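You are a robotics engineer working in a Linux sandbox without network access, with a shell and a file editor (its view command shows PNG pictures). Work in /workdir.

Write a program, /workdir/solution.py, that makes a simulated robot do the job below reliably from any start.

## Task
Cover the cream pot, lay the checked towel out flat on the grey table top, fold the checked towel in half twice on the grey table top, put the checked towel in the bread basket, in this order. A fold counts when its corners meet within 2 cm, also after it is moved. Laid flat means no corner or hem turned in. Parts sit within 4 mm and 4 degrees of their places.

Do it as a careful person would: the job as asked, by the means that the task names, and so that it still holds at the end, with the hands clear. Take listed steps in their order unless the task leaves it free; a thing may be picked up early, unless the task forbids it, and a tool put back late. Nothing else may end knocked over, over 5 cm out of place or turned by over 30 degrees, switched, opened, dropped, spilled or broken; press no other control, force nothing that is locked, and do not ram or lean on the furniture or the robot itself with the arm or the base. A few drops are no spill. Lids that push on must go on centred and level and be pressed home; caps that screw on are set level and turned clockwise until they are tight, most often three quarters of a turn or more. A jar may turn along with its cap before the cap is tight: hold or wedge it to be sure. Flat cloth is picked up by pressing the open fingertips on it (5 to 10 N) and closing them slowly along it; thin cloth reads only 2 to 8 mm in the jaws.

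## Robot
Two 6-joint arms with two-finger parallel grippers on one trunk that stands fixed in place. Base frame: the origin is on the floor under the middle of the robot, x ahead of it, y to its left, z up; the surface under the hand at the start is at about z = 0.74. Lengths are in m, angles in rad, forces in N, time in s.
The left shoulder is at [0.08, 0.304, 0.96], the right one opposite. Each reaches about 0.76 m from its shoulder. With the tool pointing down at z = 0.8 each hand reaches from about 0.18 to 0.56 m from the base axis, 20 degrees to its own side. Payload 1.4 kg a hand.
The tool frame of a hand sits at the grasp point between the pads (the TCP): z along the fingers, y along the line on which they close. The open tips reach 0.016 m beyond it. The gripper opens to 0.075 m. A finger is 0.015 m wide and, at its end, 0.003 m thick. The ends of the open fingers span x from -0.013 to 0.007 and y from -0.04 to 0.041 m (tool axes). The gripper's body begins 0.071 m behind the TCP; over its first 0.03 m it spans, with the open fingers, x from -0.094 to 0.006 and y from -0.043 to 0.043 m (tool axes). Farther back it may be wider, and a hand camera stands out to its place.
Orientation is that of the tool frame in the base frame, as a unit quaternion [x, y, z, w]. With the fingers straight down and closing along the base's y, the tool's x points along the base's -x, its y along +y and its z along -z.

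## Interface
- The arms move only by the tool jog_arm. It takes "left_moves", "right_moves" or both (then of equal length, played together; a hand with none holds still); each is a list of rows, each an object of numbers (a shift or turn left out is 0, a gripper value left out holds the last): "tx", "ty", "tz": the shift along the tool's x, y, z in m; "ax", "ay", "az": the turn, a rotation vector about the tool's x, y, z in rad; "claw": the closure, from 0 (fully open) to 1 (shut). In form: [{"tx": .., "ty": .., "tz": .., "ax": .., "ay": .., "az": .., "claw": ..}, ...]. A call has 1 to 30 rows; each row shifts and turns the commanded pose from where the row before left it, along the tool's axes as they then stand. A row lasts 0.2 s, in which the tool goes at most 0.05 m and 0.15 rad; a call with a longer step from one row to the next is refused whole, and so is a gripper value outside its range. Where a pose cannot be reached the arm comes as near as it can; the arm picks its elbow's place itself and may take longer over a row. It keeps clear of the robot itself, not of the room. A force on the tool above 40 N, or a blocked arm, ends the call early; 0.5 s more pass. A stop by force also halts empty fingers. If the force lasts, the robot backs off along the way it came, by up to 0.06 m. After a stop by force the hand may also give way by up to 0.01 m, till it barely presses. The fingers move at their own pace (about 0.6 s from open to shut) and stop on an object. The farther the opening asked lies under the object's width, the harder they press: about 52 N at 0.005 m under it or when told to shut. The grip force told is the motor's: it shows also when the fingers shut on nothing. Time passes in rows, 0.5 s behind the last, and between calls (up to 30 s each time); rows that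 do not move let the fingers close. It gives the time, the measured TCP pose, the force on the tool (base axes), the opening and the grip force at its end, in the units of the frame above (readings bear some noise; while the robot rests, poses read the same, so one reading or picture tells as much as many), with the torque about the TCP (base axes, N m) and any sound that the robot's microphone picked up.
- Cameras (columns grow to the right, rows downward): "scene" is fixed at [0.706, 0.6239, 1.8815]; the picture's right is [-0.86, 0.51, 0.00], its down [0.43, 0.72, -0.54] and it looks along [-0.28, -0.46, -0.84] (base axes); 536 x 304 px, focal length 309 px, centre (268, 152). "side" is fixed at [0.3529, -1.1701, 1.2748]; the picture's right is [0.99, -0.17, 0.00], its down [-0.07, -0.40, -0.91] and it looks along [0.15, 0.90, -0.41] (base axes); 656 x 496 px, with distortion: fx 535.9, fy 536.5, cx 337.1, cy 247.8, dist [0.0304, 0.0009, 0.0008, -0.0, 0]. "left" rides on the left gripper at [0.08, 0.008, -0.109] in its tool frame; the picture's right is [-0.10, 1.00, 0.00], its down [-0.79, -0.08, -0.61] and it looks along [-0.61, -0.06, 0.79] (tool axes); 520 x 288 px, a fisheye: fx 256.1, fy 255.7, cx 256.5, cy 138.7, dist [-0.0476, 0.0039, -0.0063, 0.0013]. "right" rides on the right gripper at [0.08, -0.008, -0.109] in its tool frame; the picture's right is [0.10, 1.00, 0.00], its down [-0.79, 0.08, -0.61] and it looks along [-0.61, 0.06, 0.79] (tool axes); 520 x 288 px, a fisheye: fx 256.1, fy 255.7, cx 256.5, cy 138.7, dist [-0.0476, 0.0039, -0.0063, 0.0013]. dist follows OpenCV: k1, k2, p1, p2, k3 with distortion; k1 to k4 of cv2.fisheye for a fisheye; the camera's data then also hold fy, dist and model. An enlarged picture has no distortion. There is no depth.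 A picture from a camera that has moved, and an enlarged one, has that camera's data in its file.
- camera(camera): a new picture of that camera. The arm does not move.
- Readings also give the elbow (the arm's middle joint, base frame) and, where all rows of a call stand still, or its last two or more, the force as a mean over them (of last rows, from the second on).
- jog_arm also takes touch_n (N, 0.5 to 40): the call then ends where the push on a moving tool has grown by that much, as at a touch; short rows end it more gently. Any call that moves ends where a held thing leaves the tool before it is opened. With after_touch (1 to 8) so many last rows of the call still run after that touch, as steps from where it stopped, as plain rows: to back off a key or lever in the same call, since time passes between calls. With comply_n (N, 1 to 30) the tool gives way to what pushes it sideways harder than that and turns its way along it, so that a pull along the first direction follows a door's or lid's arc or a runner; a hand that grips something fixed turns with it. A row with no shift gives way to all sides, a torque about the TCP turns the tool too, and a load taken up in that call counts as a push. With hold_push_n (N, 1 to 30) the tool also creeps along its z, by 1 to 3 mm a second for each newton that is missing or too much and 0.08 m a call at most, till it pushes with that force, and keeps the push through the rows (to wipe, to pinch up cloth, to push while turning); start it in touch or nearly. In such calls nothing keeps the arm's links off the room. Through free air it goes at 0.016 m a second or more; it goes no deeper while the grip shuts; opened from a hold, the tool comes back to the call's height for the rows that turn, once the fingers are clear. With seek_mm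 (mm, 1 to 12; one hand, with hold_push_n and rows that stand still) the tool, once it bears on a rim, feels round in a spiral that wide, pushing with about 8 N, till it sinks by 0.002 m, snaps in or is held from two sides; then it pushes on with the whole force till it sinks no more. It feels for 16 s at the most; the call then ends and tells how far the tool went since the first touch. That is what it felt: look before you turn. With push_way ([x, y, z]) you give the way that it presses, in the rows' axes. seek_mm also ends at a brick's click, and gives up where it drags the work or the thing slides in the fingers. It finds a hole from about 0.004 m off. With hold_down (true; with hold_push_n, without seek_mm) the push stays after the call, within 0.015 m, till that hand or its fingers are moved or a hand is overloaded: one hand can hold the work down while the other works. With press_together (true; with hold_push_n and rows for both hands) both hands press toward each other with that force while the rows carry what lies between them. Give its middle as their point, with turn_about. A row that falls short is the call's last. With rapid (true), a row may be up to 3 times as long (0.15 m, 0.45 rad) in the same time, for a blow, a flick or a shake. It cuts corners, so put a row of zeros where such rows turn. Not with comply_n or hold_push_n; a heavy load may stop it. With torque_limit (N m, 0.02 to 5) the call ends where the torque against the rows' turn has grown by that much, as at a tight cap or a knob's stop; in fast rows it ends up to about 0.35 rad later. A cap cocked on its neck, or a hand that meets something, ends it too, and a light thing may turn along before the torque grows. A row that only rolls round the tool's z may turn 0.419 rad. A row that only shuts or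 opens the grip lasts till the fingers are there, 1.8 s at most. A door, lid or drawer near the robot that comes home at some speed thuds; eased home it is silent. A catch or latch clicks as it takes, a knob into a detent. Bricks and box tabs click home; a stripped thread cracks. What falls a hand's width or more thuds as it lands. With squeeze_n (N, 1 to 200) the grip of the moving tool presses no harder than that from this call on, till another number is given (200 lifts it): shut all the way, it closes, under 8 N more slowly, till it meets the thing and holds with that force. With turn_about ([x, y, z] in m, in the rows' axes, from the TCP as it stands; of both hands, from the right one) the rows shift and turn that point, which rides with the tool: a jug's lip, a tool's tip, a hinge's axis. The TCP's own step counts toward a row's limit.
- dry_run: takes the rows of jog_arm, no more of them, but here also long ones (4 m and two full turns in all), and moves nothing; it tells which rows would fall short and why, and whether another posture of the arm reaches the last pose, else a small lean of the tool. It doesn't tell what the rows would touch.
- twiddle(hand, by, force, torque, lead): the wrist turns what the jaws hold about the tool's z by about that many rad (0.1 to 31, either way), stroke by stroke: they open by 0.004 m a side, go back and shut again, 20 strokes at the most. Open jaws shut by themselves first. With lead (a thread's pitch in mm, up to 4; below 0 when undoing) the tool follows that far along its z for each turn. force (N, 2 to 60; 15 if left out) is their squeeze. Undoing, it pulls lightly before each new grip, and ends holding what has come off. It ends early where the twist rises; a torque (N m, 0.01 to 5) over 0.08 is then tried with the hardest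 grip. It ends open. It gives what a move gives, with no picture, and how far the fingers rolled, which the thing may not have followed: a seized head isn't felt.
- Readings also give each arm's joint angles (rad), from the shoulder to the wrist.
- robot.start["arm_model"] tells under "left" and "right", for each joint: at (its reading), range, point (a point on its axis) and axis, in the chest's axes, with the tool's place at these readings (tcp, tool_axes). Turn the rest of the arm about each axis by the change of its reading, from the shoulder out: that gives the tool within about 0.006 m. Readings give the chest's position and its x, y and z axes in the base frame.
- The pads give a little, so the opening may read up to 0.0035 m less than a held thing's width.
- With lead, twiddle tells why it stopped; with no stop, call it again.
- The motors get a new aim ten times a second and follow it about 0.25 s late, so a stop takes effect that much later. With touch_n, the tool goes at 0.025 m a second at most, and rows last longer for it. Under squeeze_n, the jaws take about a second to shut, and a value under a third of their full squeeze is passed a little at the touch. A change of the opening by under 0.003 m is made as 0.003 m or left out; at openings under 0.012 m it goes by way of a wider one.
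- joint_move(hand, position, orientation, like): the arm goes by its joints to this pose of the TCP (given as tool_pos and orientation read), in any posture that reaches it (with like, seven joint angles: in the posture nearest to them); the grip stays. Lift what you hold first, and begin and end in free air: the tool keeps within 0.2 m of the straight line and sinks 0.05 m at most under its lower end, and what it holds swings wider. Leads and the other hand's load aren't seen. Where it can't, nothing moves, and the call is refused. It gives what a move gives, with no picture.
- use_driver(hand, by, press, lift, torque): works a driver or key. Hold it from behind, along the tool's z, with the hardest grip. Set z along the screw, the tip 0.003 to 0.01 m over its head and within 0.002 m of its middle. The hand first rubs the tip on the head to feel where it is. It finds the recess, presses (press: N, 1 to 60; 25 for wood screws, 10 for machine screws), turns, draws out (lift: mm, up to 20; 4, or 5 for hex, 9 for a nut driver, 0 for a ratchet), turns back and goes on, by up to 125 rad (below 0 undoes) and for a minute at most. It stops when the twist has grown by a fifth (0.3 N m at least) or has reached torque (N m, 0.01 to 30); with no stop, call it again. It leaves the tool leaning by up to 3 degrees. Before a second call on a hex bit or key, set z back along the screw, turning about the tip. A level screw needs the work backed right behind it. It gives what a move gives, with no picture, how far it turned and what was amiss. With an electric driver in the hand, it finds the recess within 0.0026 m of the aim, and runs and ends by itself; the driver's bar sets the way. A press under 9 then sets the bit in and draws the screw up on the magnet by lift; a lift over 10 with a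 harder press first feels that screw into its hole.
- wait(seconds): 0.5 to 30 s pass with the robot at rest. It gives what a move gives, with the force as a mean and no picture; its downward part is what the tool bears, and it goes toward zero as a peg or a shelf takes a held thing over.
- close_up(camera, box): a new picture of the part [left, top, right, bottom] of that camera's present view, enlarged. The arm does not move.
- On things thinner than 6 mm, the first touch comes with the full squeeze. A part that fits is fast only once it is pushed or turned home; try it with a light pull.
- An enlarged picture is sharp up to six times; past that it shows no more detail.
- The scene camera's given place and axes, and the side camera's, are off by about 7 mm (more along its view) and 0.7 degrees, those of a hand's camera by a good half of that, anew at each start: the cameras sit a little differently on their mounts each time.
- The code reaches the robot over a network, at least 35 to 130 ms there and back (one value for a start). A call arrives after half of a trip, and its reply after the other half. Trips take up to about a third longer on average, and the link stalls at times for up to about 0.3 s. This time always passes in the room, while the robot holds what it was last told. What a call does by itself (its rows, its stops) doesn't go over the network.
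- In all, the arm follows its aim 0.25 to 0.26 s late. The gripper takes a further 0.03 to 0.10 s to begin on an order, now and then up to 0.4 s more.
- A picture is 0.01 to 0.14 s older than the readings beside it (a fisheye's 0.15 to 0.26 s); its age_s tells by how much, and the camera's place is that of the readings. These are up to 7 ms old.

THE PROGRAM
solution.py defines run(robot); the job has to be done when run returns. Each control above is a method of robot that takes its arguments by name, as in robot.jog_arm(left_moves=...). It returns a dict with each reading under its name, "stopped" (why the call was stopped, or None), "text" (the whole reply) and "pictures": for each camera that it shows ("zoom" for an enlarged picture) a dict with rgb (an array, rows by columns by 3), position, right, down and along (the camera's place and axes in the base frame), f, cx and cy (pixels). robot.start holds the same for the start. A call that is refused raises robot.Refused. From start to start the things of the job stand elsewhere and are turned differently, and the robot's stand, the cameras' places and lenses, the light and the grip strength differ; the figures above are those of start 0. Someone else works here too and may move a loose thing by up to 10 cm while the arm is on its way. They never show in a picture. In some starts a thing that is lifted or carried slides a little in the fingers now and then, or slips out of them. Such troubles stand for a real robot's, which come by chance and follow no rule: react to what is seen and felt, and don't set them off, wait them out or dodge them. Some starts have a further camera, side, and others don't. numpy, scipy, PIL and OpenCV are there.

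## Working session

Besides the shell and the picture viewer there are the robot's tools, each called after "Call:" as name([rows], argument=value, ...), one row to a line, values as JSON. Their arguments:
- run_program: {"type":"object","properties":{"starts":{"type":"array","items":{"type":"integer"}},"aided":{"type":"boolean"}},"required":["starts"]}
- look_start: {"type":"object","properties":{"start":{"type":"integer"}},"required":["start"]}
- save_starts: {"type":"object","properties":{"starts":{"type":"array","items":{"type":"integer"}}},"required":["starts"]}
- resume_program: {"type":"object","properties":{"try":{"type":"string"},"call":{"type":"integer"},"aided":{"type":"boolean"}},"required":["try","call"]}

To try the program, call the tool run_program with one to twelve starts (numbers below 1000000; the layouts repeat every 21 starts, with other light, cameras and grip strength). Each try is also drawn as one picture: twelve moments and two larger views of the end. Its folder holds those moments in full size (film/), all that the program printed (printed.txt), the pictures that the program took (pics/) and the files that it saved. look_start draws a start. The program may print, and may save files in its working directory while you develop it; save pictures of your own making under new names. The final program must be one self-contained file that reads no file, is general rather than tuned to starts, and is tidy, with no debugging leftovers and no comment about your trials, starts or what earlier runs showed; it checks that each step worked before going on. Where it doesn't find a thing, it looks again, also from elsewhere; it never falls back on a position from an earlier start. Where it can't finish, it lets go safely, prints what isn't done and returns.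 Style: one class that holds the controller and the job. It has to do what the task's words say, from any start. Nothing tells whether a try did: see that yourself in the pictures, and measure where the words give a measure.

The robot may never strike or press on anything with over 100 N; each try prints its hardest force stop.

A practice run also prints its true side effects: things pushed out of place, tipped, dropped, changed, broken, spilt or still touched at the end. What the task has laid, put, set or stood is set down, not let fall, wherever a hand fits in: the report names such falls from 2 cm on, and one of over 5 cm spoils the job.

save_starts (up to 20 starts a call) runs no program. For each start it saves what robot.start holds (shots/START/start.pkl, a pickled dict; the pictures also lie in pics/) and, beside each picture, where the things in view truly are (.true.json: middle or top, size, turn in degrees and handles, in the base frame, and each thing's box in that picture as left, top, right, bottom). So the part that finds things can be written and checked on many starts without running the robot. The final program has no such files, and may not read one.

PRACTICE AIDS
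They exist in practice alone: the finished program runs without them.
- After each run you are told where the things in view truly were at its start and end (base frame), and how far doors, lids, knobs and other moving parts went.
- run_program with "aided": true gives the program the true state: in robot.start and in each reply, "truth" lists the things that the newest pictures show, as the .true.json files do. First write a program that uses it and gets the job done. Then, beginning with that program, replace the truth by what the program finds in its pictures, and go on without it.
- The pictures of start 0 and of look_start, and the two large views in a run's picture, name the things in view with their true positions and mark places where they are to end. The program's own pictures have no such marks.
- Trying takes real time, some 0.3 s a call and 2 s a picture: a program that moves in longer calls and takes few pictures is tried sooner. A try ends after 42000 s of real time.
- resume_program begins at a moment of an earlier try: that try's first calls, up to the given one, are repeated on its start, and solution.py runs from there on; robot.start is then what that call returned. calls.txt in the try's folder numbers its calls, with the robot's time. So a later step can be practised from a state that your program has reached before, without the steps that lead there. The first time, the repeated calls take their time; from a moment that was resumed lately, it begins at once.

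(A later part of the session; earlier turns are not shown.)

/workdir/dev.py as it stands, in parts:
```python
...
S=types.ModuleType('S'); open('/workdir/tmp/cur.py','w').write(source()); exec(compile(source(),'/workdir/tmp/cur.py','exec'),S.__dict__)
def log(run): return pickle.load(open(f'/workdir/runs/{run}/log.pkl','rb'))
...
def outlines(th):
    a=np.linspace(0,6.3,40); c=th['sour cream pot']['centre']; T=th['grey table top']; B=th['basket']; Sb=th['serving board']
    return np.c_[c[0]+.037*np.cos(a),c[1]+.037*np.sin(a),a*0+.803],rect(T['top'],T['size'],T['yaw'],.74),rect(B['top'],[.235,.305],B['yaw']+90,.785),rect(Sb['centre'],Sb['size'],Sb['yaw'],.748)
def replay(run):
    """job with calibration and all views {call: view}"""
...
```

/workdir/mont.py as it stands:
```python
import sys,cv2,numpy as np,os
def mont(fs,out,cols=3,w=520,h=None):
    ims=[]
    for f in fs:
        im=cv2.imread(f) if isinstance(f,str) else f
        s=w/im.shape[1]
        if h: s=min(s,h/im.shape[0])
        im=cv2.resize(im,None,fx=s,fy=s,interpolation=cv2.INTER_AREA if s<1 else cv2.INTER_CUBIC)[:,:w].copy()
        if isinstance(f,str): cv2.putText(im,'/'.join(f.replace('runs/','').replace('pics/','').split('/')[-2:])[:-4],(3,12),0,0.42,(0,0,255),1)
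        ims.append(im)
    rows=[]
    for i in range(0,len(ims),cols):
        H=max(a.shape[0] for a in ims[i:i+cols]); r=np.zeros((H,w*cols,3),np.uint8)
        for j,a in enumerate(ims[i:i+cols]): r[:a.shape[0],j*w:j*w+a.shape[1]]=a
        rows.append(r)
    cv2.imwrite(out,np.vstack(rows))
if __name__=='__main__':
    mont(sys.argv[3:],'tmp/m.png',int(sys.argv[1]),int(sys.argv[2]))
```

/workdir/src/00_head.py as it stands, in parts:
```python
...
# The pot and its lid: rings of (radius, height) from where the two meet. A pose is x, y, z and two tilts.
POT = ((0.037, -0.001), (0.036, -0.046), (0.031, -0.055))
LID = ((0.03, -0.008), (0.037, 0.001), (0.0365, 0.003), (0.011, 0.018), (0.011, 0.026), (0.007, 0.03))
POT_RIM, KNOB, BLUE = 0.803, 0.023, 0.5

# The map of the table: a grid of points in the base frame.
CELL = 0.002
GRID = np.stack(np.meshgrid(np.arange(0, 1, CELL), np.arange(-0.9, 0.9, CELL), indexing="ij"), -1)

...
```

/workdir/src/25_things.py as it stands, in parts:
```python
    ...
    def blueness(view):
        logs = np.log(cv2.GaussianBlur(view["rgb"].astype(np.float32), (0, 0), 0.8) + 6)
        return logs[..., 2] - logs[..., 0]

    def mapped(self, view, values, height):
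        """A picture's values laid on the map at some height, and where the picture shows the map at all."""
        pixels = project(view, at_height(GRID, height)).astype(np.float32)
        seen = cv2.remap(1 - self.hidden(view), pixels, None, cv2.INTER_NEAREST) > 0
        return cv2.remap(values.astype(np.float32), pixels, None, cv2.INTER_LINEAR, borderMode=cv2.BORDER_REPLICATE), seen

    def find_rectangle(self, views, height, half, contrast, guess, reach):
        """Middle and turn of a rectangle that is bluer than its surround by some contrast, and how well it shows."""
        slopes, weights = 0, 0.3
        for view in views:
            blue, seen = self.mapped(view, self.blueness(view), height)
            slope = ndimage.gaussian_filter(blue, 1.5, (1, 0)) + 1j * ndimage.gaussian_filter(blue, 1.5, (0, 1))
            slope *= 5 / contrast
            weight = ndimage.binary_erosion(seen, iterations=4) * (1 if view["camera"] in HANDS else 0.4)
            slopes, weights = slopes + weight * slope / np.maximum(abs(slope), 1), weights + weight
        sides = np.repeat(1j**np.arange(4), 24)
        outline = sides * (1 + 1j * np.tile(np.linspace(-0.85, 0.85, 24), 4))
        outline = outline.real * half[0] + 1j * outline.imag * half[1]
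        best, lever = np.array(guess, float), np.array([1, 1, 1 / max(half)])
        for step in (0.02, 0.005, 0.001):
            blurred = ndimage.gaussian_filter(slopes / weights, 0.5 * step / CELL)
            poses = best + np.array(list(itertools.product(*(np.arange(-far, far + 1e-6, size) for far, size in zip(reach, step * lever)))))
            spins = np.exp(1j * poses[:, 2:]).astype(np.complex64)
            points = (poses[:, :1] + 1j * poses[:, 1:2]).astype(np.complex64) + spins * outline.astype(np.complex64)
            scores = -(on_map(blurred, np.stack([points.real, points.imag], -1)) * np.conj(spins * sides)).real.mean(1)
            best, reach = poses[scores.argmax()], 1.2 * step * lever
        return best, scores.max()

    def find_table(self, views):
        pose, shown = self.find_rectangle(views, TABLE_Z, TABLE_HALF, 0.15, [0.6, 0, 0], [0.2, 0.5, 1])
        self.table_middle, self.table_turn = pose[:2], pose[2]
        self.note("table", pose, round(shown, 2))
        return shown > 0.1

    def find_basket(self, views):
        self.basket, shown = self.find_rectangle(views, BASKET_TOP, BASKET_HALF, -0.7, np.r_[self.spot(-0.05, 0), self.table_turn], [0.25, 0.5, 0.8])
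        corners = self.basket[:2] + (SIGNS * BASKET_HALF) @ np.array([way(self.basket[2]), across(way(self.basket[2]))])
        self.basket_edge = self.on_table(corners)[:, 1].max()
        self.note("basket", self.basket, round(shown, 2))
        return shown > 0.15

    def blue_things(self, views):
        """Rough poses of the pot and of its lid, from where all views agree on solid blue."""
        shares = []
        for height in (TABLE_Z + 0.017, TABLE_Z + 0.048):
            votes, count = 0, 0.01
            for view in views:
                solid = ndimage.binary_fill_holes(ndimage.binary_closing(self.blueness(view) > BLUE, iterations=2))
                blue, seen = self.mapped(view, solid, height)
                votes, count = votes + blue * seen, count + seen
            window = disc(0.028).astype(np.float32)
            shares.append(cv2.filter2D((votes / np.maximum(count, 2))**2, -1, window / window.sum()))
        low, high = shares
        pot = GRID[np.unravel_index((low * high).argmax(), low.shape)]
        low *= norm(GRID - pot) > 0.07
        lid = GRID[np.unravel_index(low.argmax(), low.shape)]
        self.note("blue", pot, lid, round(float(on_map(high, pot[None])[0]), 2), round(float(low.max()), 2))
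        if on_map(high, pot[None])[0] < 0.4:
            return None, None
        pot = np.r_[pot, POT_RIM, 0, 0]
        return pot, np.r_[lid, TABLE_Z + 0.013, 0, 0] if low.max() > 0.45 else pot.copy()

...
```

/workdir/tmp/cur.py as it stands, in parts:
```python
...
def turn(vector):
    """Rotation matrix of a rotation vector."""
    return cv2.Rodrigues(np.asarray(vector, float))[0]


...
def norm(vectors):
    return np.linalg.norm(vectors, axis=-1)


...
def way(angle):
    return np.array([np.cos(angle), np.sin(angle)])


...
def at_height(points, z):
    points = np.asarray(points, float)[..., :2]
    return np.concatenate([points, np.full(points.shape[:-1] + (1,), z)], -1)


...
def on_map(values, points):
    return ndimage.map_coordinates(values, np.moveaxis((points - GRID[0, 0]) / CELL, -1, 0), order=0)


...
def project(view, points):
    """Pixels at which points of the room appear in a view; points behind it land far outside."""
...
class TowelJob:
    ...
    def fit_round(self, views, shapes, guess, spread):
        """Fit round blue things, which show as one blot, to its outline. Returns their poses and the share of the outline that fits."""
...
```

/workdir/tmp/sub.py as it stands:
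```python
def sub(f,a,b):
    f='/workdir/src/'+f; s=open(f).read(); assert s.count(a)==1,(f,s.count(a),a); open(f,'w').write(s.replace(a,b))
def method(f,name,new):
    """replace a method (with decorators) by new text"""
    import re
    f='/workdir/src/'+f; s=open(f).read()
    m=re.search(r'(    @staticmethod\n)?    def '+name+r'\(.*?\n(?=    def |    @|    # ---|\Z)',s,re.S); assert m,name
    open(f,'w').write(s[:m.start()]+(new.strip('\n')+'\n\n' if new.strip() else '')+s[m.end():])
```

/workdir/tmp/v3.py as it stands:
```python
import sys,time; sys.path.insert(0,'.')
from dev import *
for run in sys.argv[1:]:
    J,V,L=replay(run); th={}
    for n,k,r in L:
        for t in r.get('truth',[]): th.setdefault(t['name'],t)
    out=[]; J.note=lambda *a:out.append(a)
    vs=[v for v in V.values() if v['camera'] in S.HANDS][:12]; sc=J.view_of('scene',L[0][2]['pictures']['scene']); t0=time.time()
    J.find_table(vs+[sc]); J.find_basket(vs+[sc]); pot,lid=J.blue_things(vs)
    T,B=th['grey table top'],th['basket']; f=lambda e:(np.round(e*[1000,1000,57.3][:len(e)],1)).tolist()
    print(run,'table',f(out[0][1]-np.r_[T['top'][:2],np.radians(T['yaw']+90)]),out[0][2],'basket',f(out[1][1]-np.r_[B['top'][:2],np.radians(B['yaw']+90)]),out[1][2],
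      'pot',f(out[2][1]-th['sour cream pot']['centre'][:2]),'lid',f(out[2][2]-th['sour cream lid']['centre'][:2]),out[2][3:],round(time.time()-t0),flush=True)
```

View /workdir/tmp/m.png

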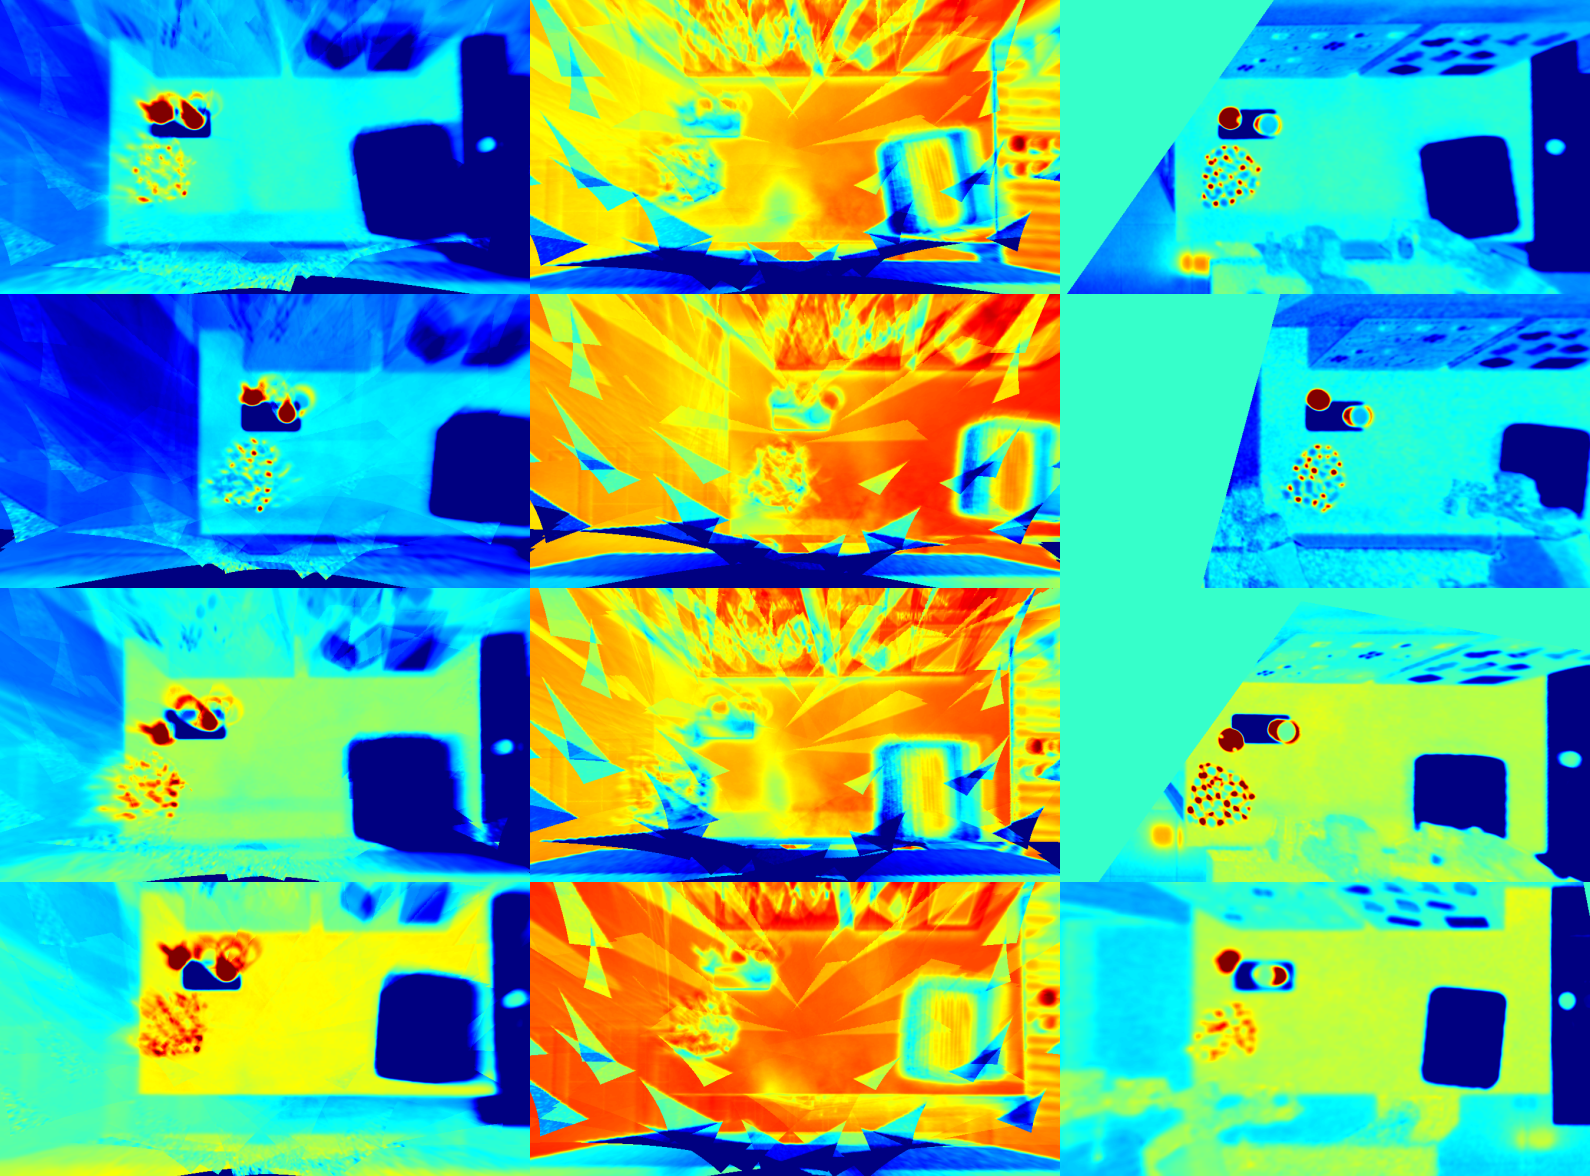

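```bash
cd /workdir; cat > tmp/ed.py <<'EOF'
import sys; sys.path.insert(0,'tmp')
from sub import *
sub('00_head.py','np.arange(-0.9, 0.9, CELL)','np.arange(-1, 1, CELL)')
sub('25_things.py','''            blue, seen = self.mapped(view, self.blueness(view), height)
            slope = ndimage.gaussian_filter(blue, 1.5, (1, 0)) + 1j * ndimage.gaussian_filter(blue, 1.5, (0, 1))
            slope *= 5 / contrast
''','''            values, seen = self.mapped(view, self.blueness(view) + 0.08 * np.log(view["rgb"].mean(2) + 6), height)
            slope = (ndimage.gaussian_filter(values, 1.5, (1, 0)) + 1j * ndimage.gaussian_filter(values, 1.5, (0, 1))) * 5 / contrast
            # Only an edge that faces away from the camera shows without the wall below it.
            slope *= 0.3 + 0.7 * ((np.conj(slope) * ((view["position"][:2] - GRID) @ [1, 1j])).real > 0)
''')
sub('25_things.py','''                solid = ndimage.binary_fill_holes(ndimage.binary_closing(self.blueness(view) > BLUE, iterations=2))
                blue, seen = self.mapped(view, solid, height)
''','''                solid = (self.blueness(view) > BLUE).astype(np.uint8)
                for contour in cv2.findContours(solid, cv2.RETR_EXTERNAL, cv2.CHAIN_APPROX_SIMPLE)[0]:
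                    cv2.fillConvexPoly(solid, cv2.convexHull(contour), 1)
                blue, seen = self.mapped(view, solid, height)
''')
EOF
python3 tmp/ed.py; OMP_NUM_THREADS=1 python3 tmp/v3.py 013_start{0,1,2,4,5,6,7,10,11,12,13,20} 010_start{8,15,16} 007_start9 2>&1 | sed 's/np.float64//g' | cut -c1-220
```

```text
013_start0 table [11.0, -3.0, -0.0] 0.31 basket [-7.0, -1.0, 0.4] 0.32 pot [-11.0, -8.0] lid [2.0, -6.0] (0.44, 0.82) 10
013_start1 table [-9.0, -7.0, -0.0] 0.29 basket [-5.0, -2.0, -0.3] 0.24 pot [-12.0, -10.0] lid [-3.0, -6.0] (0.52, 1.0) 9
013_start2 table [-15.0, -1.0, -0.0] 0.37 basket [-13.0, 2.0, -0.4] 0.29 pot [-19.0, -4.0] lid [-12.0, -8.0] (0.48, 0.94) 9
013_start4 table [-5.0, 1.0, -0.0] 0.3 basket [-3.0, 7.0, -2.0] 0.25 pot [-11.0, -4.0] lid [-5.0, -1.0] (0.43, 0.94) 9
013_start5 table [-10.0, 5.0, 0.5] 0.37 basket [-4.0, 4.6, 0.6] 0.33 pot [-17.0, 0.0] lid [-7.0, 2.0] (0.44, 0.96) 9
013_start6 table [-126.0, -7.0, 2.2] 0.27 basket [0.0, -0.9, 0.5] 0.44 pot [-11.0, 2.0] lid [-8.0, 10.0] (0.6, 0.8) 9
013_start7 table [-11.0, 7.0, 0.1] 0.39 basket [-9.0, 4.9, 1.2] 0.31 pot [-19.0, 2.0] lid [-7.0, 2.0] (0.35, 0.98) 9
013_start10 table [-8.0, -8.0, -0.2] 0.31 basket [-3.0, -0.8, -1.4] 0.38 pot [-11.0, -6.0] lid [0.0, -3.0] (0.31, 0.8) 9
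013_start11 table [-9.0, 3.0, -0.0] 0.32 basket [-6.0, 5.0, 0.1] 0.37 pot [-13.0, 0.0] lid [0.0, 2.0] (0.39, 0.97) 10
013_start12 table [-10.0, -1.0, -0.0] 0.26 basket [-4.0, 1.0, 0.6] 0.39 pot [-15.0, -4.0] lid [-3.0, 1.0] (0.43, 0.97) 8
013_start13 table [-10.0, -3.0, -0.0] 0.32 basket [-2.0, 3.0, 0.4] 0.32 pot [-13.0, -2.0] lid [-1.0, 3.0] (0.36, 0.95) 7
013_start20 table [-7.0, -6.0, -0.8] 0.33 basket [-3.0, -1.3, -0.0] 0.35 pot [-7.0, -6.0] lid [11.0, -3.0] (0.48, 0.83) 7
010_start8 table [-8.0, 2.0, -0.6] 0.31 basket [-11.0, 19.5, -0.2] 0.21 pot [-19.0, -8.0] lid [-7.0, -2.0] (0.26, 0.84) 6
010_start15 table [12.0, -18.0, 0.5] 0.28 basket [1.0, -4.4, 0.5] 0.35 pot [-13.0, -6.0] lid [-5.0, 0.0] (0.51, 0.93) 6
010_start16 table [-9.0, -7.0, -0.0] 0.35 basket [-5.0, 0.0, 0.1] 0.4 pot [-13.0, -6.0] lid [-3.0, 4.0] (0.38, 0.44) 6
007_start9 table [-129.0, 3.0, 1.4] 0.31 basket [-2.0, 2.7, -0.8] 0.3 pot [-5.0, -4.0] lid [3.0, 1.0] (0.48, 0.78) 6
```

```bash
cd /workdir; cat > tmp/ed.py <<'EOF'
import sys; sys.path.insert(0,'tmp')
from sub import *
method('25_things.py','find_rectangle','''
    def find_rectangle(self, views, height, half, belongs, guess, reach):
        """Middle and turn of a rectangle, and how well it shows.

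        belongs tells, from 0 to 1, which points are of it, given their blueness and lightness beside the table's.
        """
        votes, weights = 0, 0.2
        for view in views:
            blue, seen = self.mapped(view, self.blueness(view), height)
            light = self.mapped(view, np.log(view["rgb"].mean(2) + 6), height)[0]
            bare = seen & (norm(GRID - [0.5, 0.05]) < 0.2) & (abs(blue - 0.15) < 0.35)
            if bare.sum() > 500:
                weight = seen * (0.3 / norm(at_height(GRID, height) - view["position"]))
                vote = belongs(blue - np.median(blue[bare]), light - np.median(light[bare]))
                # What stands high enlarges a thing in some views, so a vote against counts more.
                weight *= 2 - 1.5 * vote
                votes, weights = votes + weight * (2 * vote - 1), weights + weight
        sides = np.repeat(1j**np.arange(4), 24)
        outline = sides * (1 + 1j * np.tile(np.linspace(-0.85, 0.85, 24), 4))
        outline = outline.real * half[0] + 1j * outline.imag * half[1]
        best, lever = np.array(guess, float), np.array([1, 1, 1 / max(half)])
        for step in (0.02, 0.005, 0.001):
            blurred = ndimage.gaussian_filter(votes / weights, (0.4 * step + 0.002) / CELL)
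            poses = best + np.array(list(itertools.product(*(np.arange(-far, far + 1e-6, size) for far, size in zip(reach, step * lever)))))
            scores = 0
            for sign in (1, -1):
                points = poses[:, :1] + 1j * poses[:, 1:2] + np.exp(1j * poses[:, 2:]) * (outline - sign * (step + 0.004) * sides)
                scores += sign * on_map(blurred, np.stack([points.real, points.imag], -1)).mean(1) / 2
            best, reach = poses[scores.argmax()], 1.2 * step * lever
        return best, scores.max()
''')
sub('25_things.py','TABLE_HALF, 0.15, [0.6','TABLE_HALF, lambda blue, light: np.exp(-(blue / 0.11)**2 - (light / 0.9)**4), [0.6')
sub('25_things.py','BASKET_HALF, -0.7, np.r_','BASKET_HALF, lambda blue, _: np.clip(-2 * blue - 0.3, 0, 1), np.r_')
EOF
python3 tmp/ed.py; OMP_NUM_THREADS=1 python3 tmp/v3.py 013_start{0,1,2,4,5,6,7,10,11,12,13,20} 010_start{8,15,16} 007_start9 2>&1 | sed 's/np.float64//g' | cut -c1-220
```

```text
013_start0 table [-21.0, -5.0, 0.2] 0.15 basket [-8.0, -1.2, -0.2] 0.39 pot [-11.0, -8.0] lid [2.0, -6.0] (0.44, 0.82) 16
013_start1 table [-11.0, -1.0, -0.7] 0.26 basket [-6.0, -5.4, -0.6] 0.36 pot [-12.0, -10.0] lid [-3.0, -6.0] (0.52, 1.0) 12
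013_start2 table [-14.0, 3.0, -0.1] 0.29 basket [-12.0, 0.1, 1.0] 0.44 pot [-19.0, -4.0] lid [-12.0, -8.0] (0.48, 0.94) 12
013_start4 table [-7.0, 4.0, -0.0] 0.23 basket [-1.0, -2.0, -0.5] 0.28 pot [-11.0, -4.0] lid [-5.0, -1.0] (0.43, 0.94) 12
013_start5 table [-10.0, 7.0, 0.3] 0.23 basket [-4.0, 2.7, 0.0] 0.42 pot [-17.0, 0.0] lid [-7.0, 2.0] (0.44, 0.96) 12
013_start6 table [-11.0, 12.0, 0.3] 0.27 basket [-1.0, -0.3, 0.5] 0.47 pot [-11.0, 2.0] lid [-8.0, 10.0] (0.6, 0.8) 9
013_start7 table [-11.0, 7.0, 0.2] 0.23 basket [-8.0, 13.8, -0.2] 0.38 pot [-19.0, 2.0] lid [-7.0, 2.0] (0.35, 0.98) 11
013_start10 table [-9.0, -8.0, -0.3] 0.2 basket [-2.0, -3.7, -2.2] 0.4 pot [-11.0, -6.0] lid [0.0, -3.0] (0.31, 0.8) 10
013_start11 table [-11.0, 8.0, -0.3] 0.23 basket [-5.0, 1.3, 0.2] 0.44 pot [-13.0, 0.0] lid [0.0, 2.0] (0.39, 0.97) 11
013_start12 table [-13.0, 6.0, -0.1] 0.16 basket [-4.0, -2.9, 0.5] 0.46 pot [-15.0, -4.0] lid [-3.0, 1.0] (0.43, 0.97) 12
013_start13 table [-10.0, 7.0, -0.0] 0.23 basket [-2.0, 5.0, -1.1] 0.43 pot [-13.0, -2.0] lid [-1.0, 3.0] (0.36, 0.95) 11
013_start20 table [-7.0, 3.0, -0.7] 0.23 basket [-3.0, -2.4, -0.3] 0.43 pot [-7.0, -6.0] lid [11.0, -3.0] (0.48, 0.83) 10
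010_start8 table [-12.0, 2.0, -0.4] 0.22 basket [-11.0, 14.3, 1.1] 0.28 pot [-19.0, -8.0] lid [-7.0, -2.0] (0.26, 0.84) 12
010_start15 table [11.0, -8.0, 1.0] 0.16 basket [1.0, -4.8, -0.2] 0.34 pot [-13.0, -6.0] lid [-5.0, 0.0] (0.51, 0.93) 12
010_start16 table [-9.0, 4.0, -0.1] 0.24 basket [-3.0, -2.9, 0.4] 0.52 pot [-13.0, -6.0] lid [-3.0, 4.0] (0.38, 0.44) 13
007_start9 table [-5.0, 3.0, -0.6] 0.26 basket [-4.0, 1.5, -1.3] 0.41 pot [-5.0, -4.0] lid [3.0, 1.0] (0.48, 0.78) 11
```

```bash
cd /workdir; cat > tmp/v5.py <<'EOF'
import sys,time; sys.path.insert(0,'.')
from dev import *
ims=[]; rng=np.random.default_rng(0)
def outline(v,shapes,poses):
    ways=S.way(np.linspace(0,2*np.pi,48,endpoint=False)); P=np.vstack([p[:3]+np.vstack([S.at_height(r*ways.T,z) for r,z in sh])@S.turn([*p[3:],0]).T for sh,p in zip(shapes,poses)])
    im=v['rgb'][...,::-1].copy(); m=(J.blueness(v)>S.BLUE); im[m^S.ndimage.binary_erosion(m)]=(0,255,255)
    cv2.polylines(im,[cv2.convexHull((S.project(v,P)*8).astype(np.int32))],True,(0,0,255),1,cv2.LINE_AA,3); return im
for run in sys.argv[1:]:
    J,V,L=replay(run); vs=[(i,v) for i,v in V.items() if v['camera']=='left' and v.get('model')!='fisheye' and i<68][:12]
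    def tr(i,name):
        for n,k,r in L[i::-1]:
            for t in r.get('truth',[]):
                if t['name']==name: return t
    f=lambda p,c:np.round(np.r_[(p[:3]-c)*1000,np.degrees(p[3:])],1).tolist()
    cp=np.array(tr(vs[0][0],'sour cream pot')['centre'])+[0,0,.028]; cl=np.array(tr(vs[3][0],'sour cream lid')['centre'])-[0,0,.011]
    n=lambda c:np.r_[c+rng.normal(0,.006,3),0,0]
    p,s=J.fit_round([v for i,v in vs[:3]],[S.POT],n(cp),[.01,.01,.01,.01,.01]); ims.append(outline(vs[0][1],[S.POT],p)); o=['pot',f(p[0],cp),round(s,2)]
    l,s=J.fit_round([v for i,v in vs[3:6]],[S.LID],n(cl),[.01,.01,.01,.2,.2]); ims.append(outline(vs[3][1],[S.LID],l)); o+=['lid',f(l[0],cl),round(s,2),tr(vs[3][0],'sour cream lid')['tilt']]
    l,s=J.fit_round([vs[6][1]],[S.LID],l,[.005,.005,.005,.03,.03]); ims.append(outline(vs[6][1],[S.LID],l)); o+=['near',f(l[0],cl),round(s,2)]
    i,v=vs[-1]; t=tr(i,'sour cream lid'); cl=np.array(t['centre'])-[0,0,.011]
    l,s=J.fit_round([v],[S.POT,S.LID],[p[0],p[0]],[[.002,.002,.002,.001,.001],[.004,.004,.004,.1,.1]]); ims.append(outline(v,[S.POT,S.LID],l)); o+=['on',f(l[1],l[0][:3]),round(s,2),t['tilt']]
    print(run,*o,flush=True)
mont(ims[:16],'tmp/m.png',4,400)
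EOF
OMP_NUM_THREADS=1 python3 tmp/v5.py 013_start{1,7,10,6,12,13,20} 2>&1 | cut -c1-250
```

```text
013_start1 pot [3.0, -2.8, -0.7, 0.2, -0.1] 0.62 lid [-0.4, -1.6, -2.1, -0.9, -1.7] 0.74 0 near [-2.4, -1.0, 0.1, -0.6, -1.9] 0.92 on [-1.9, -0.3, 1.9, 0.3, 0.5] 0.56 0
013_start7 pot [2.0, 1.4, -6.9, 0.4, -0.1] 0.58 lid [-5.7, 6.4, -1.7, -0.2, 0.6] 0.82 0 near [-5.7, 7.3, -2.0, 0.0, 0.6] 0.73 on [-1.9, -2.4, -0.7, 0.5, -0.6] 0.27 13
013_start10 pot [0.4, 2.8, -4.6, 0.3, -0.1] 0.56 lid [-0.3, 4.8, -6.6, 0.2, -1.9] 0.76 0 near [-1.5, 6.1, -5.2, 0.2, -1.8] 1.0 on [-0.6, -1.8, -0.5, -0.1, -0.3] 0.17 13
013_start6 pot [-2.4, 5.7, 0.3, 0.2, -0.1] 0.74 lid [-8.0, 7.9, 0.8, -0.7, -0.7] 0.72 0 near [-10.3, 8.3, 0.9, 0.0, -1.0] 1.0 on [-2.8, -1.5, 0.2, 1.1, 0.1] 0.73 0
013_start12 pot [-3.0, 3.1, -2.8, -0.0, -0.0] 0.51 lid [-8.0, 5.8, -1.3, 0.2, 1.6] 0.93 0 near [-7.9, 5.6, -1.8, 0.4, 0.9] 1.0 on [-1.4, -1.1, -0.8, 0.8, 1.3] 0.58 0
013_start13 pot [-0.0, 3.9, -1.7, -0.0, -0.1] 0.57 lid [-4.6, 6.1, -0.5, -0.3, -0.5] 0.86 0 near [-5.4, 6.2, -0.8, -0.5, -1.0] 1.0 on [-2.4, -0.3, 1.1, 0.8, 0.4] 0.73 0
013_start20 pot [5.4, 1.2, 0.4, 0.2, -0.1] 0.68 lid [-0.6, 3.7, 2.6, 1.0, 1.4] 0.69 0 near [1.7, 2.8, 2.7, 0.5, 0.3] 0.94 on [-3.2, -1.4, -0.4, 0.3, 0.7] 0.73 0
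```

View /workdir/tmp/m.png

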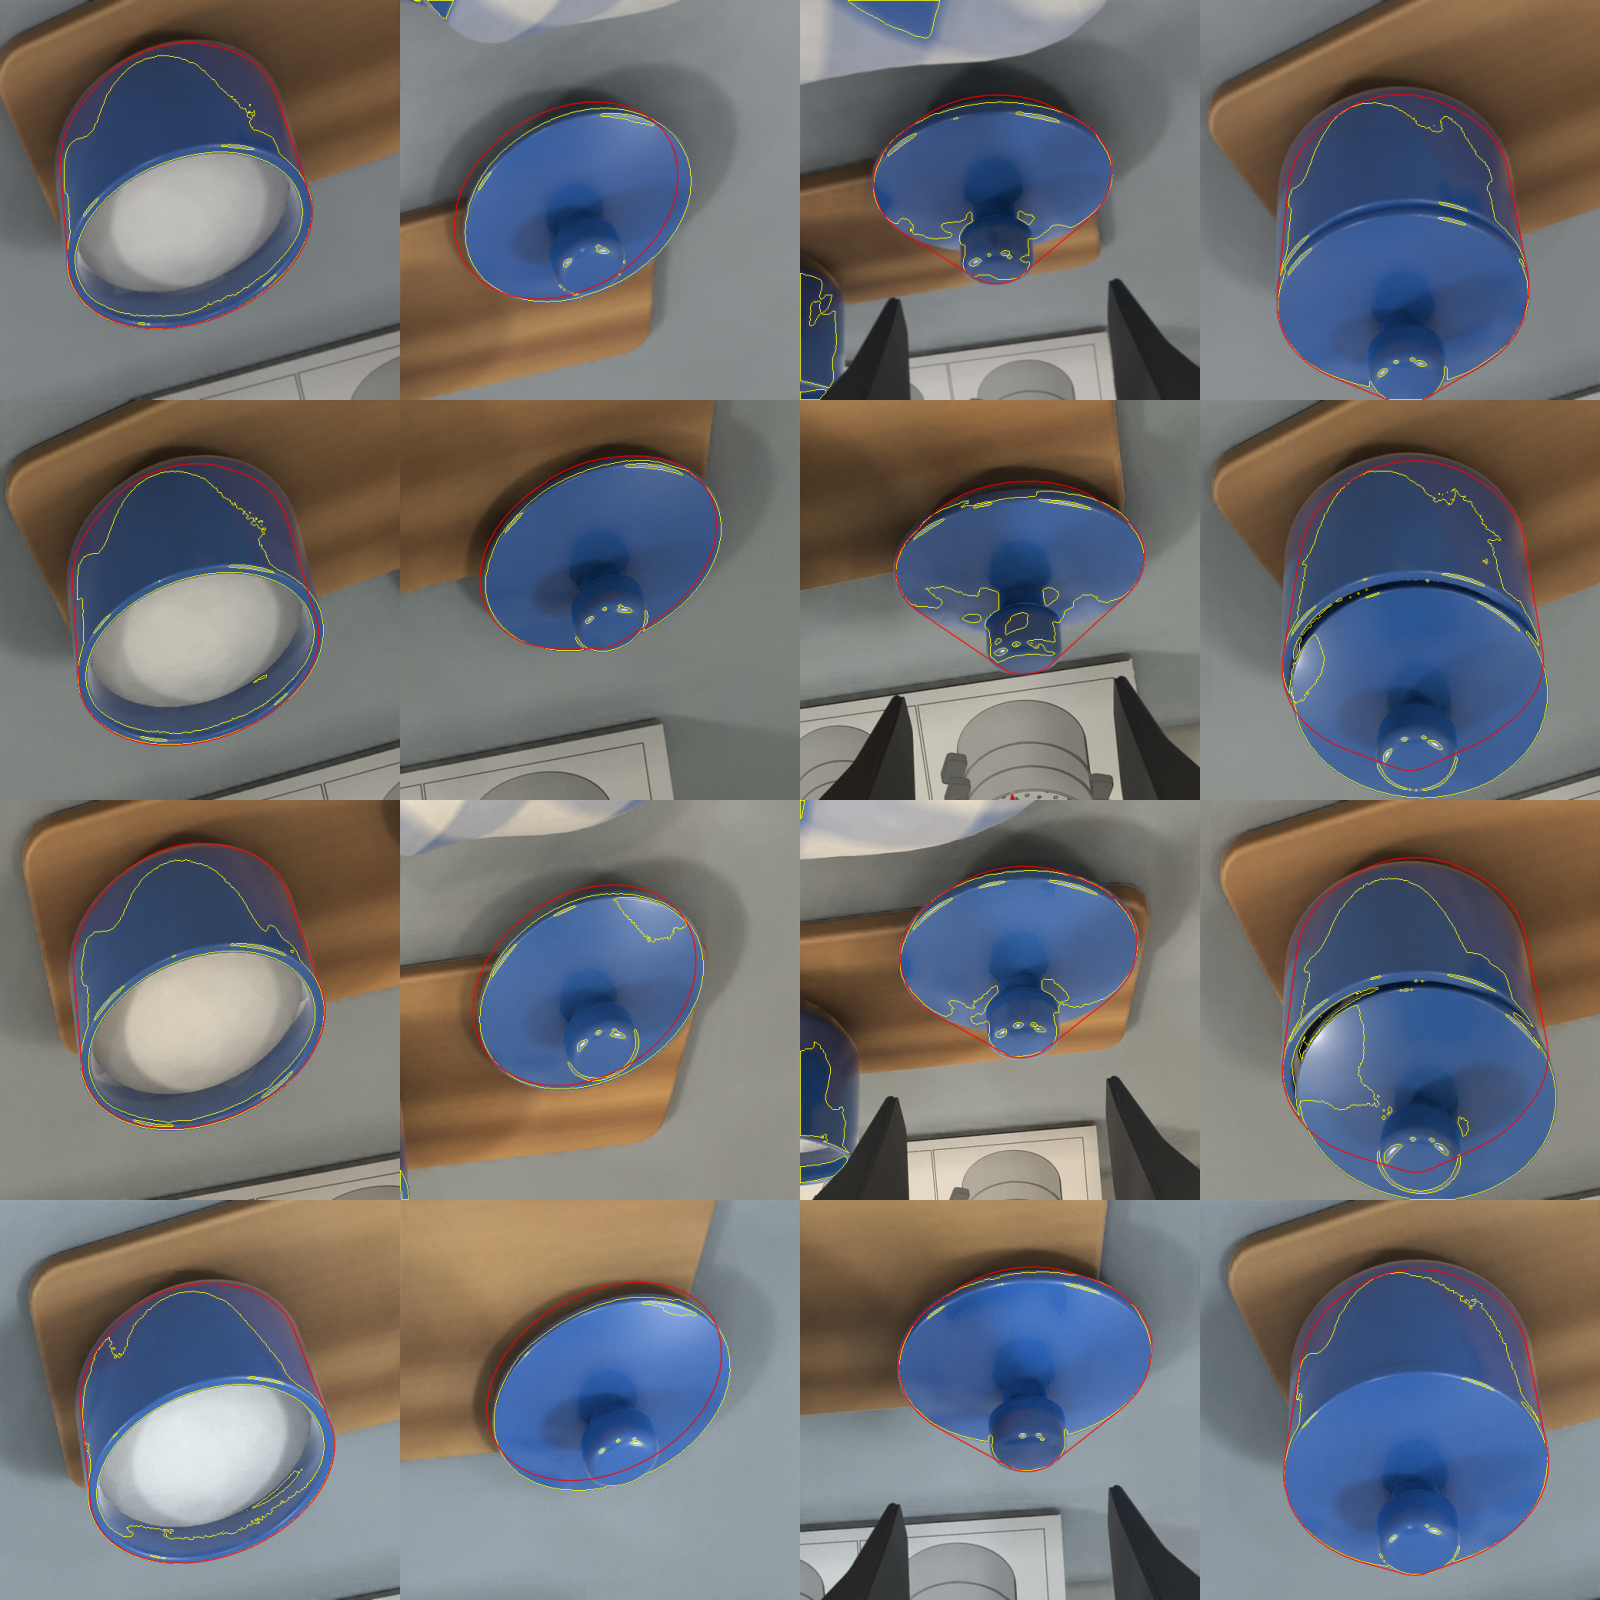

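```bash
cd /workdir; python3 - <<'EOF'
from dev import *
ims=[]
for run,ii in (('013_start1',(43,55,60)),('013_start7',(43,53,58))):
    L=log(run)
    for i in ii:
        im=L[i][2]['pictures']['zoom']['rgb'][...,::-1]; im=(255*(im/255.)**0.6).astype(np.uint8); ims.append(im[:int(im.shape[0]*.72),60:460])
mont(ims,'tmp/m.png',3,530)
EOF
```

```text
(no output)
```

View /workdir/tmp/m.png

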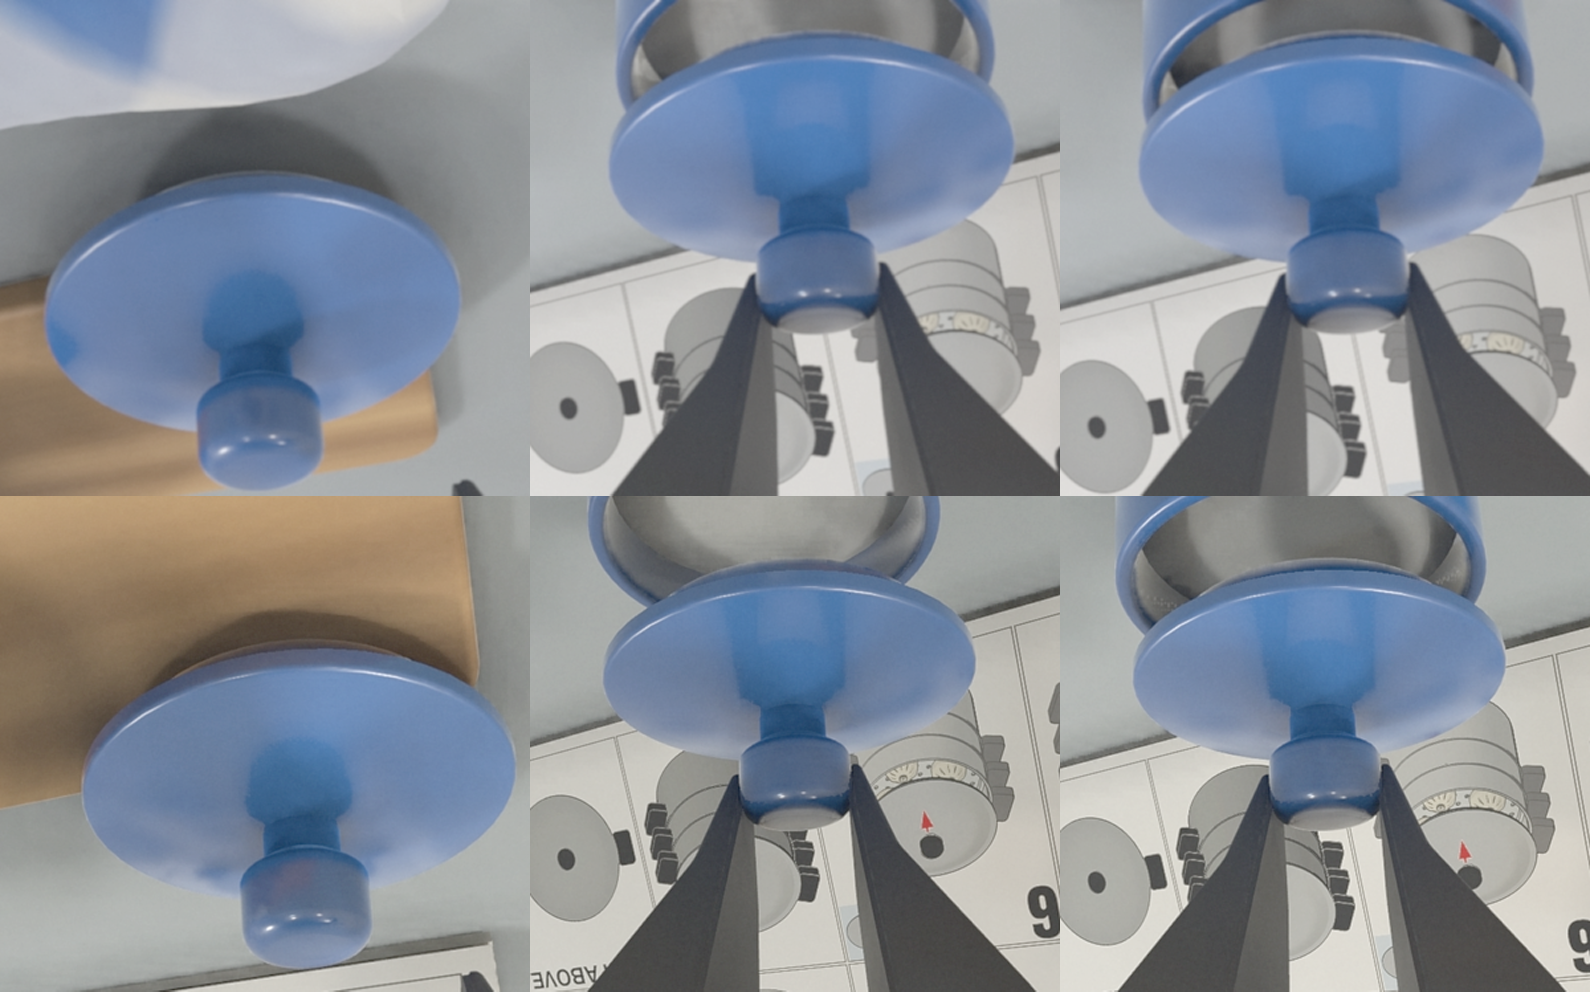

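```bash
cd /workdir; cat > tmp/ed.py <<'EOF'
import sys; sys.path.insert(0,'tmp')
from sub import *
sub('00_head.py','''POT = ((0.037, -0.001), (0.036, -0.046), (0.031, -0.055))
LID = ((0.03, -0.008), (0.037, 0.001), (0.0365, 0.003), (0.011, 0.018), (0.011, 0.026), (0.007, 0.03))
POT_RIM, KNOB, BLUE = 0.803, 0.023, 0.5
''','''POT = ((0.0365, -0.05), (0.037, -0.002), (0.036, 0.0))
LID = ((0.029, -0.007), (0.037, 0.0005), (0.0368, 0.0025), (0.011, 0.027), (0.0085, 0.03))
POT_RIM, KNOB = 0.803, 0.023
''')
method('25_things.py','fit_round','''
    def fit_round(self, views, shape, guess, tilting):
        """Fit a round blue thing to its outlines. Returns its pose and the share of the outlines that fits.

        Its first ring mirrors the ground, so only where another ring is outermost does the outline count.
        """
        ways = way(np.linspace(0, 2 * np.pi, 48, endpoint=False))
        body = np.array([at_height(radius * ways.T, z) for radius, z in shape])
        spread = np.r_[0.02, 0.02, 0.01, tilting, tilting, [0.002] * 3 * len(views)]
        scales = [view["f"] / norm(view["position"] - guess[:3]) for view in views]

        def outlines(errors):
            pose, offsets = guess + (errors * spread)[:5], (errors * spread)[5:].reshape(-1, 3)
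            return [project(view, pose[:3] + offset + body @ turn([*pose[3:], 0]).T) for view, offset in zip(views, offsets)]

        def misses(errors):
            return np.concatenate([((pixels @ ways).max((0, 1)) - bound)[usable] / scale
                                   for pixels, scale, (bound, usable) in zip(outlines(errors), scales, bounds)])

        masks = [ndimage.binary_opening(self.blue_in(view, 0.27), iterations=2) for view in views]
        errors = np.zeros(len(spread))
        for margin in (0.015, 0.012, 0.008, 0.005, 0.003):
            bounds = []
            for mask, pixels, scale in zip(masks, outlines(errors), scales):
                far = cv2.fillConvexPoly(np.ones(mask.shape, np.uint8), cv2.convexHull(pixels.reshape(-1, 2).clip(-3000, 3000).astype(np.int32)), 0)
                blot = np.argwhere(mask & (cv2.distanceTransform(far, cv2.DIST_L2, 3) < margin * scale))[:, ::-1]
                if len(blot) < 100:
                    return guess, 0.0
                ends = blot[(blot @ ways).argmax(0)]
                in_picture = ((ends > 3) & (ends < np.array(mask.shape[::-1]) - 4)).all(1)
                bounds.append(((ends * ways.T).sum(1) + 0.5, in_picture & ((pixels @ ways).max(1).argmax(0) > 0)))
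            errors = least_squares(lambda errors: np.r_[np.sqrt(np.log1p((6 * misses(errors) / margin)**2)) * np.sign(misses(errors)), errors],
                                   errors, max_nfev=15).x
        return guess + (errors * spread)[:5], (abs(misses(errors)) < 0.0012).sum() / max(len(misses(errors)), 18 * len(views))
''')
sub('25_things.py','solid = (self.blueness(view) > BLUE).astype(np.uint8)','solid = self.blue_in(view, 0.35).astype(np.uint8)')
sub('25_things.py','''    def mapped(''','''    def blue_in(self, view, margin):
        """The pixels that are bluer than the grey things by a margin."""
        blue = self.blueness(view)
        return blue > np.median(blue[abs(blue - 0.1) < 0.25]) + margin

    def mapped(''')
sub('25_things.py','[0] < 0.4:','[0] < 0.15:'); sub('25_things.py','low.max() > 0.45','low.max() > 0.35')
EOF
python3 tmp/ed.py
cat > tmp/v5.py <<'EOF'
import sys,time; sys.path.insert(0,'.')
from dev import *
ims=[]; rng=np.random.default_rng(0)
def outline(v,sh,p):
    ways=S.way(np.linspace(0,2*np.pi,48,endpoint=False)); P=p[:3]+np.vstack([S.at_height(r*ways.T,z) for r,z in sh])@S.turn([*p[3:],0]).T
    im=v['rgb'][...,::-1].copy(); m=J.blue_in(v,.27); im[m^S.ndimage.binary_erosion(m)]=(0,255,255)
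    cv2.polylines(im,[cv2.convexHull((S.project(v,P)*8).astype(np.int32))],True,(0,0,255),1,cv2.LINE_AA,3); return im
for run in sys.argv[1:]:
    J,V,L=replay(run); vs=[(i,v) for i,v in V.items() if v['camera']=='left' and v.get('model')!='fisheye' and i<68][:12]
    def tr(i,name):
        for n,k,r in L[i::-1]:
            for t in r.get('truth',[]):
                if t['name']==name: return t
    f=lambda p,c:' '.join('%.1f'%x for x in np.r_[(p[:3]-c)*1000,np.degrees(p[3:])])
    cp=np.array(tr(vs[0][0],'sour cream pot')['centre'])+[0,0,.028]; cl=np.array(tr(vs[3][0],'sour cream lid')['centre'])-[0,0,.011]
    n=lambda c:np.r_[c+rng.normal(0,.005,3),0,0]
    p,s=J.fit_round([v for i,v in vs[:3]],S.POT,n(cp),.001); o=['pot',f(p,cp),round(s,2)]
    p,s=J.fit_round([vs[2][1]],S.POT,p,.001); ims.append(outline(vs[2][1],S.POT,p)); o+=['|',f(p,cp),round(s,2)]
    l,s=J.fit_round([v for i,v in vs[3:6]],S.LID,n(cl),.2); o+=['lid',f(l,cl),round(s,2)]
    l,s=J.fit_round([vs[6][1]],S.LID,l,.2); ims.append(outline(vs[6][1],S.LID,l)); o+=['near',f(l,cl),round(s,2)]
    i,v=vs[8]; t=tr(i,'sour cream lid'); cl=np.array(t['centre'])-[0,0,.011]
    l,s=J.fit_round([v],S.POT[:1]+S.LID[1:],np.r_[cl+p[:3]-cp,0,0],.2); ims.append(outline(v,S.LID,l)); o+=['held',f(l,cl),round(s,2),t['tilt']]
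    i,v=vs[-1]; t=tr(i,'sour cream lid'); cl=np.array(t['centre'])-[0,0,.011]
    l,s=J.fit_round([v],S.POT[:1]+S.LID[1:],p,.2); ims.append(outline(v,S.LID,l)); o+=['on',f(l,p[:3]),round(s,2),t['tilt']]
    print(run[4:],*o,flush=True)
mont(ims[:12],'tmp/m.png',4,340)
EOF
OMP_NUM_THREADS=1 python3 tmp/v5.py 013_start{1,7,10,6,12,13,20} 2>&1 | cut -c1-290
```

```text
start1 pot -1.5 -0.9 2.9 0.0 0.0 1.0 | -1.8 -0.4 2.8 0.0 0.0 1.0 lid -2.7 0.0 2.0 -0.2 -0.7 1.0 near -3.2 -0.8 0.5 -0.1 -1.5 1.0 held 0.3 -0.8 4.0 3.3 10.7 0.72 1 on 2.5 -1.4 1.3 -0.5 0.0 1.0 0
start7 pot -6.2 5.0 -0.1 0.0 0.0 1.0 | -6.3 5.8 -0.5 0.0 0.0 1.0 lid -5.6 6.9 -1.3 -0.4 -0.4 1.0 near -6.1 7.3 -1.8 -0.3 -1.2 1.0 held 0.6 2.9 1.5 -5.1 6.6 0.67 1 on 0.8 -1.2 8.5 3.8 -11.5 0.87 13
start10 pot -3.2 3.7 -1.5 0.0 0.0 1.0 | -3.5 4.1 -1.4 0.0 0.0 1.0 lid -2.4 5.5 -2.9 -0.0 -1.1 1.0 near -2.3 6.2 -4.7 -0.0 -2.1 1.0 held -1.9 4.2 -2.5 0.4 3.1 0.75 1 on -8.3 1.4 13.7 13.9 -11.3 0.87 13
start6 pot -7.2 6.6 3.7 0.0 0.0 1.0 | -7.8 7.1 3.5 0.0 0.0 1.0 lid -8.5 8.5 3.6 -0.2 -0.6 1.0 near -9.9 8.3 0.7 0.2 -1.2 1.0 held -9.5 5.9 2.7 -1.2 -8.5 0.81 1 on -1.3 -1.5 1.4 -0.4 -1.3 1.0 0
start12 pot -6.8 4.1 0.6 0.0 0.0 1.0 | -7.3 4.4 1.2 0.0 0.0 1.0 lid -8.1 6.2 -0.7 0.3 0.7 1.0 near -8.3 5.6 -1.2 0.5 -0.4 1.0 held -7.1 5.5 -0.8 -0.5 -3.8 0.89 0 on -1.2 -1.1 -0.4 -0.5 0.1 1.0 0
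start13 pot -3.7 5.3 1.8 0.0 0.0 1.0 | -3.8 5.7 2.3 0.0 0.0 1.0 lid -4.8 6.6 0.6 -0.3 -0.6 1.0 near -4.8 6.2 -1.2 -0.4 -1.8 1.0 held -5.5 5.7 0.4 -0.9 -3.5 0.81 1 on -0.0 -0.4 1.4 0.6 -1.4 1.0 0
start20 pot 0.5 2.3 4.1 0.0 0.0 1.0 | 0.8 2.6 3.9 0.0 0.0 1.0 lid -0.2 4.4 3.6 0.1 -0.5 1.0 near 2.4 2.8 2.4 0.4 -1.5 1.0 held 0.6 2.0 3.6 -2.2 -8.4 0.92 1 on -4.1 -0.7 2.1 -1.2 -1.3 1.0 0
```

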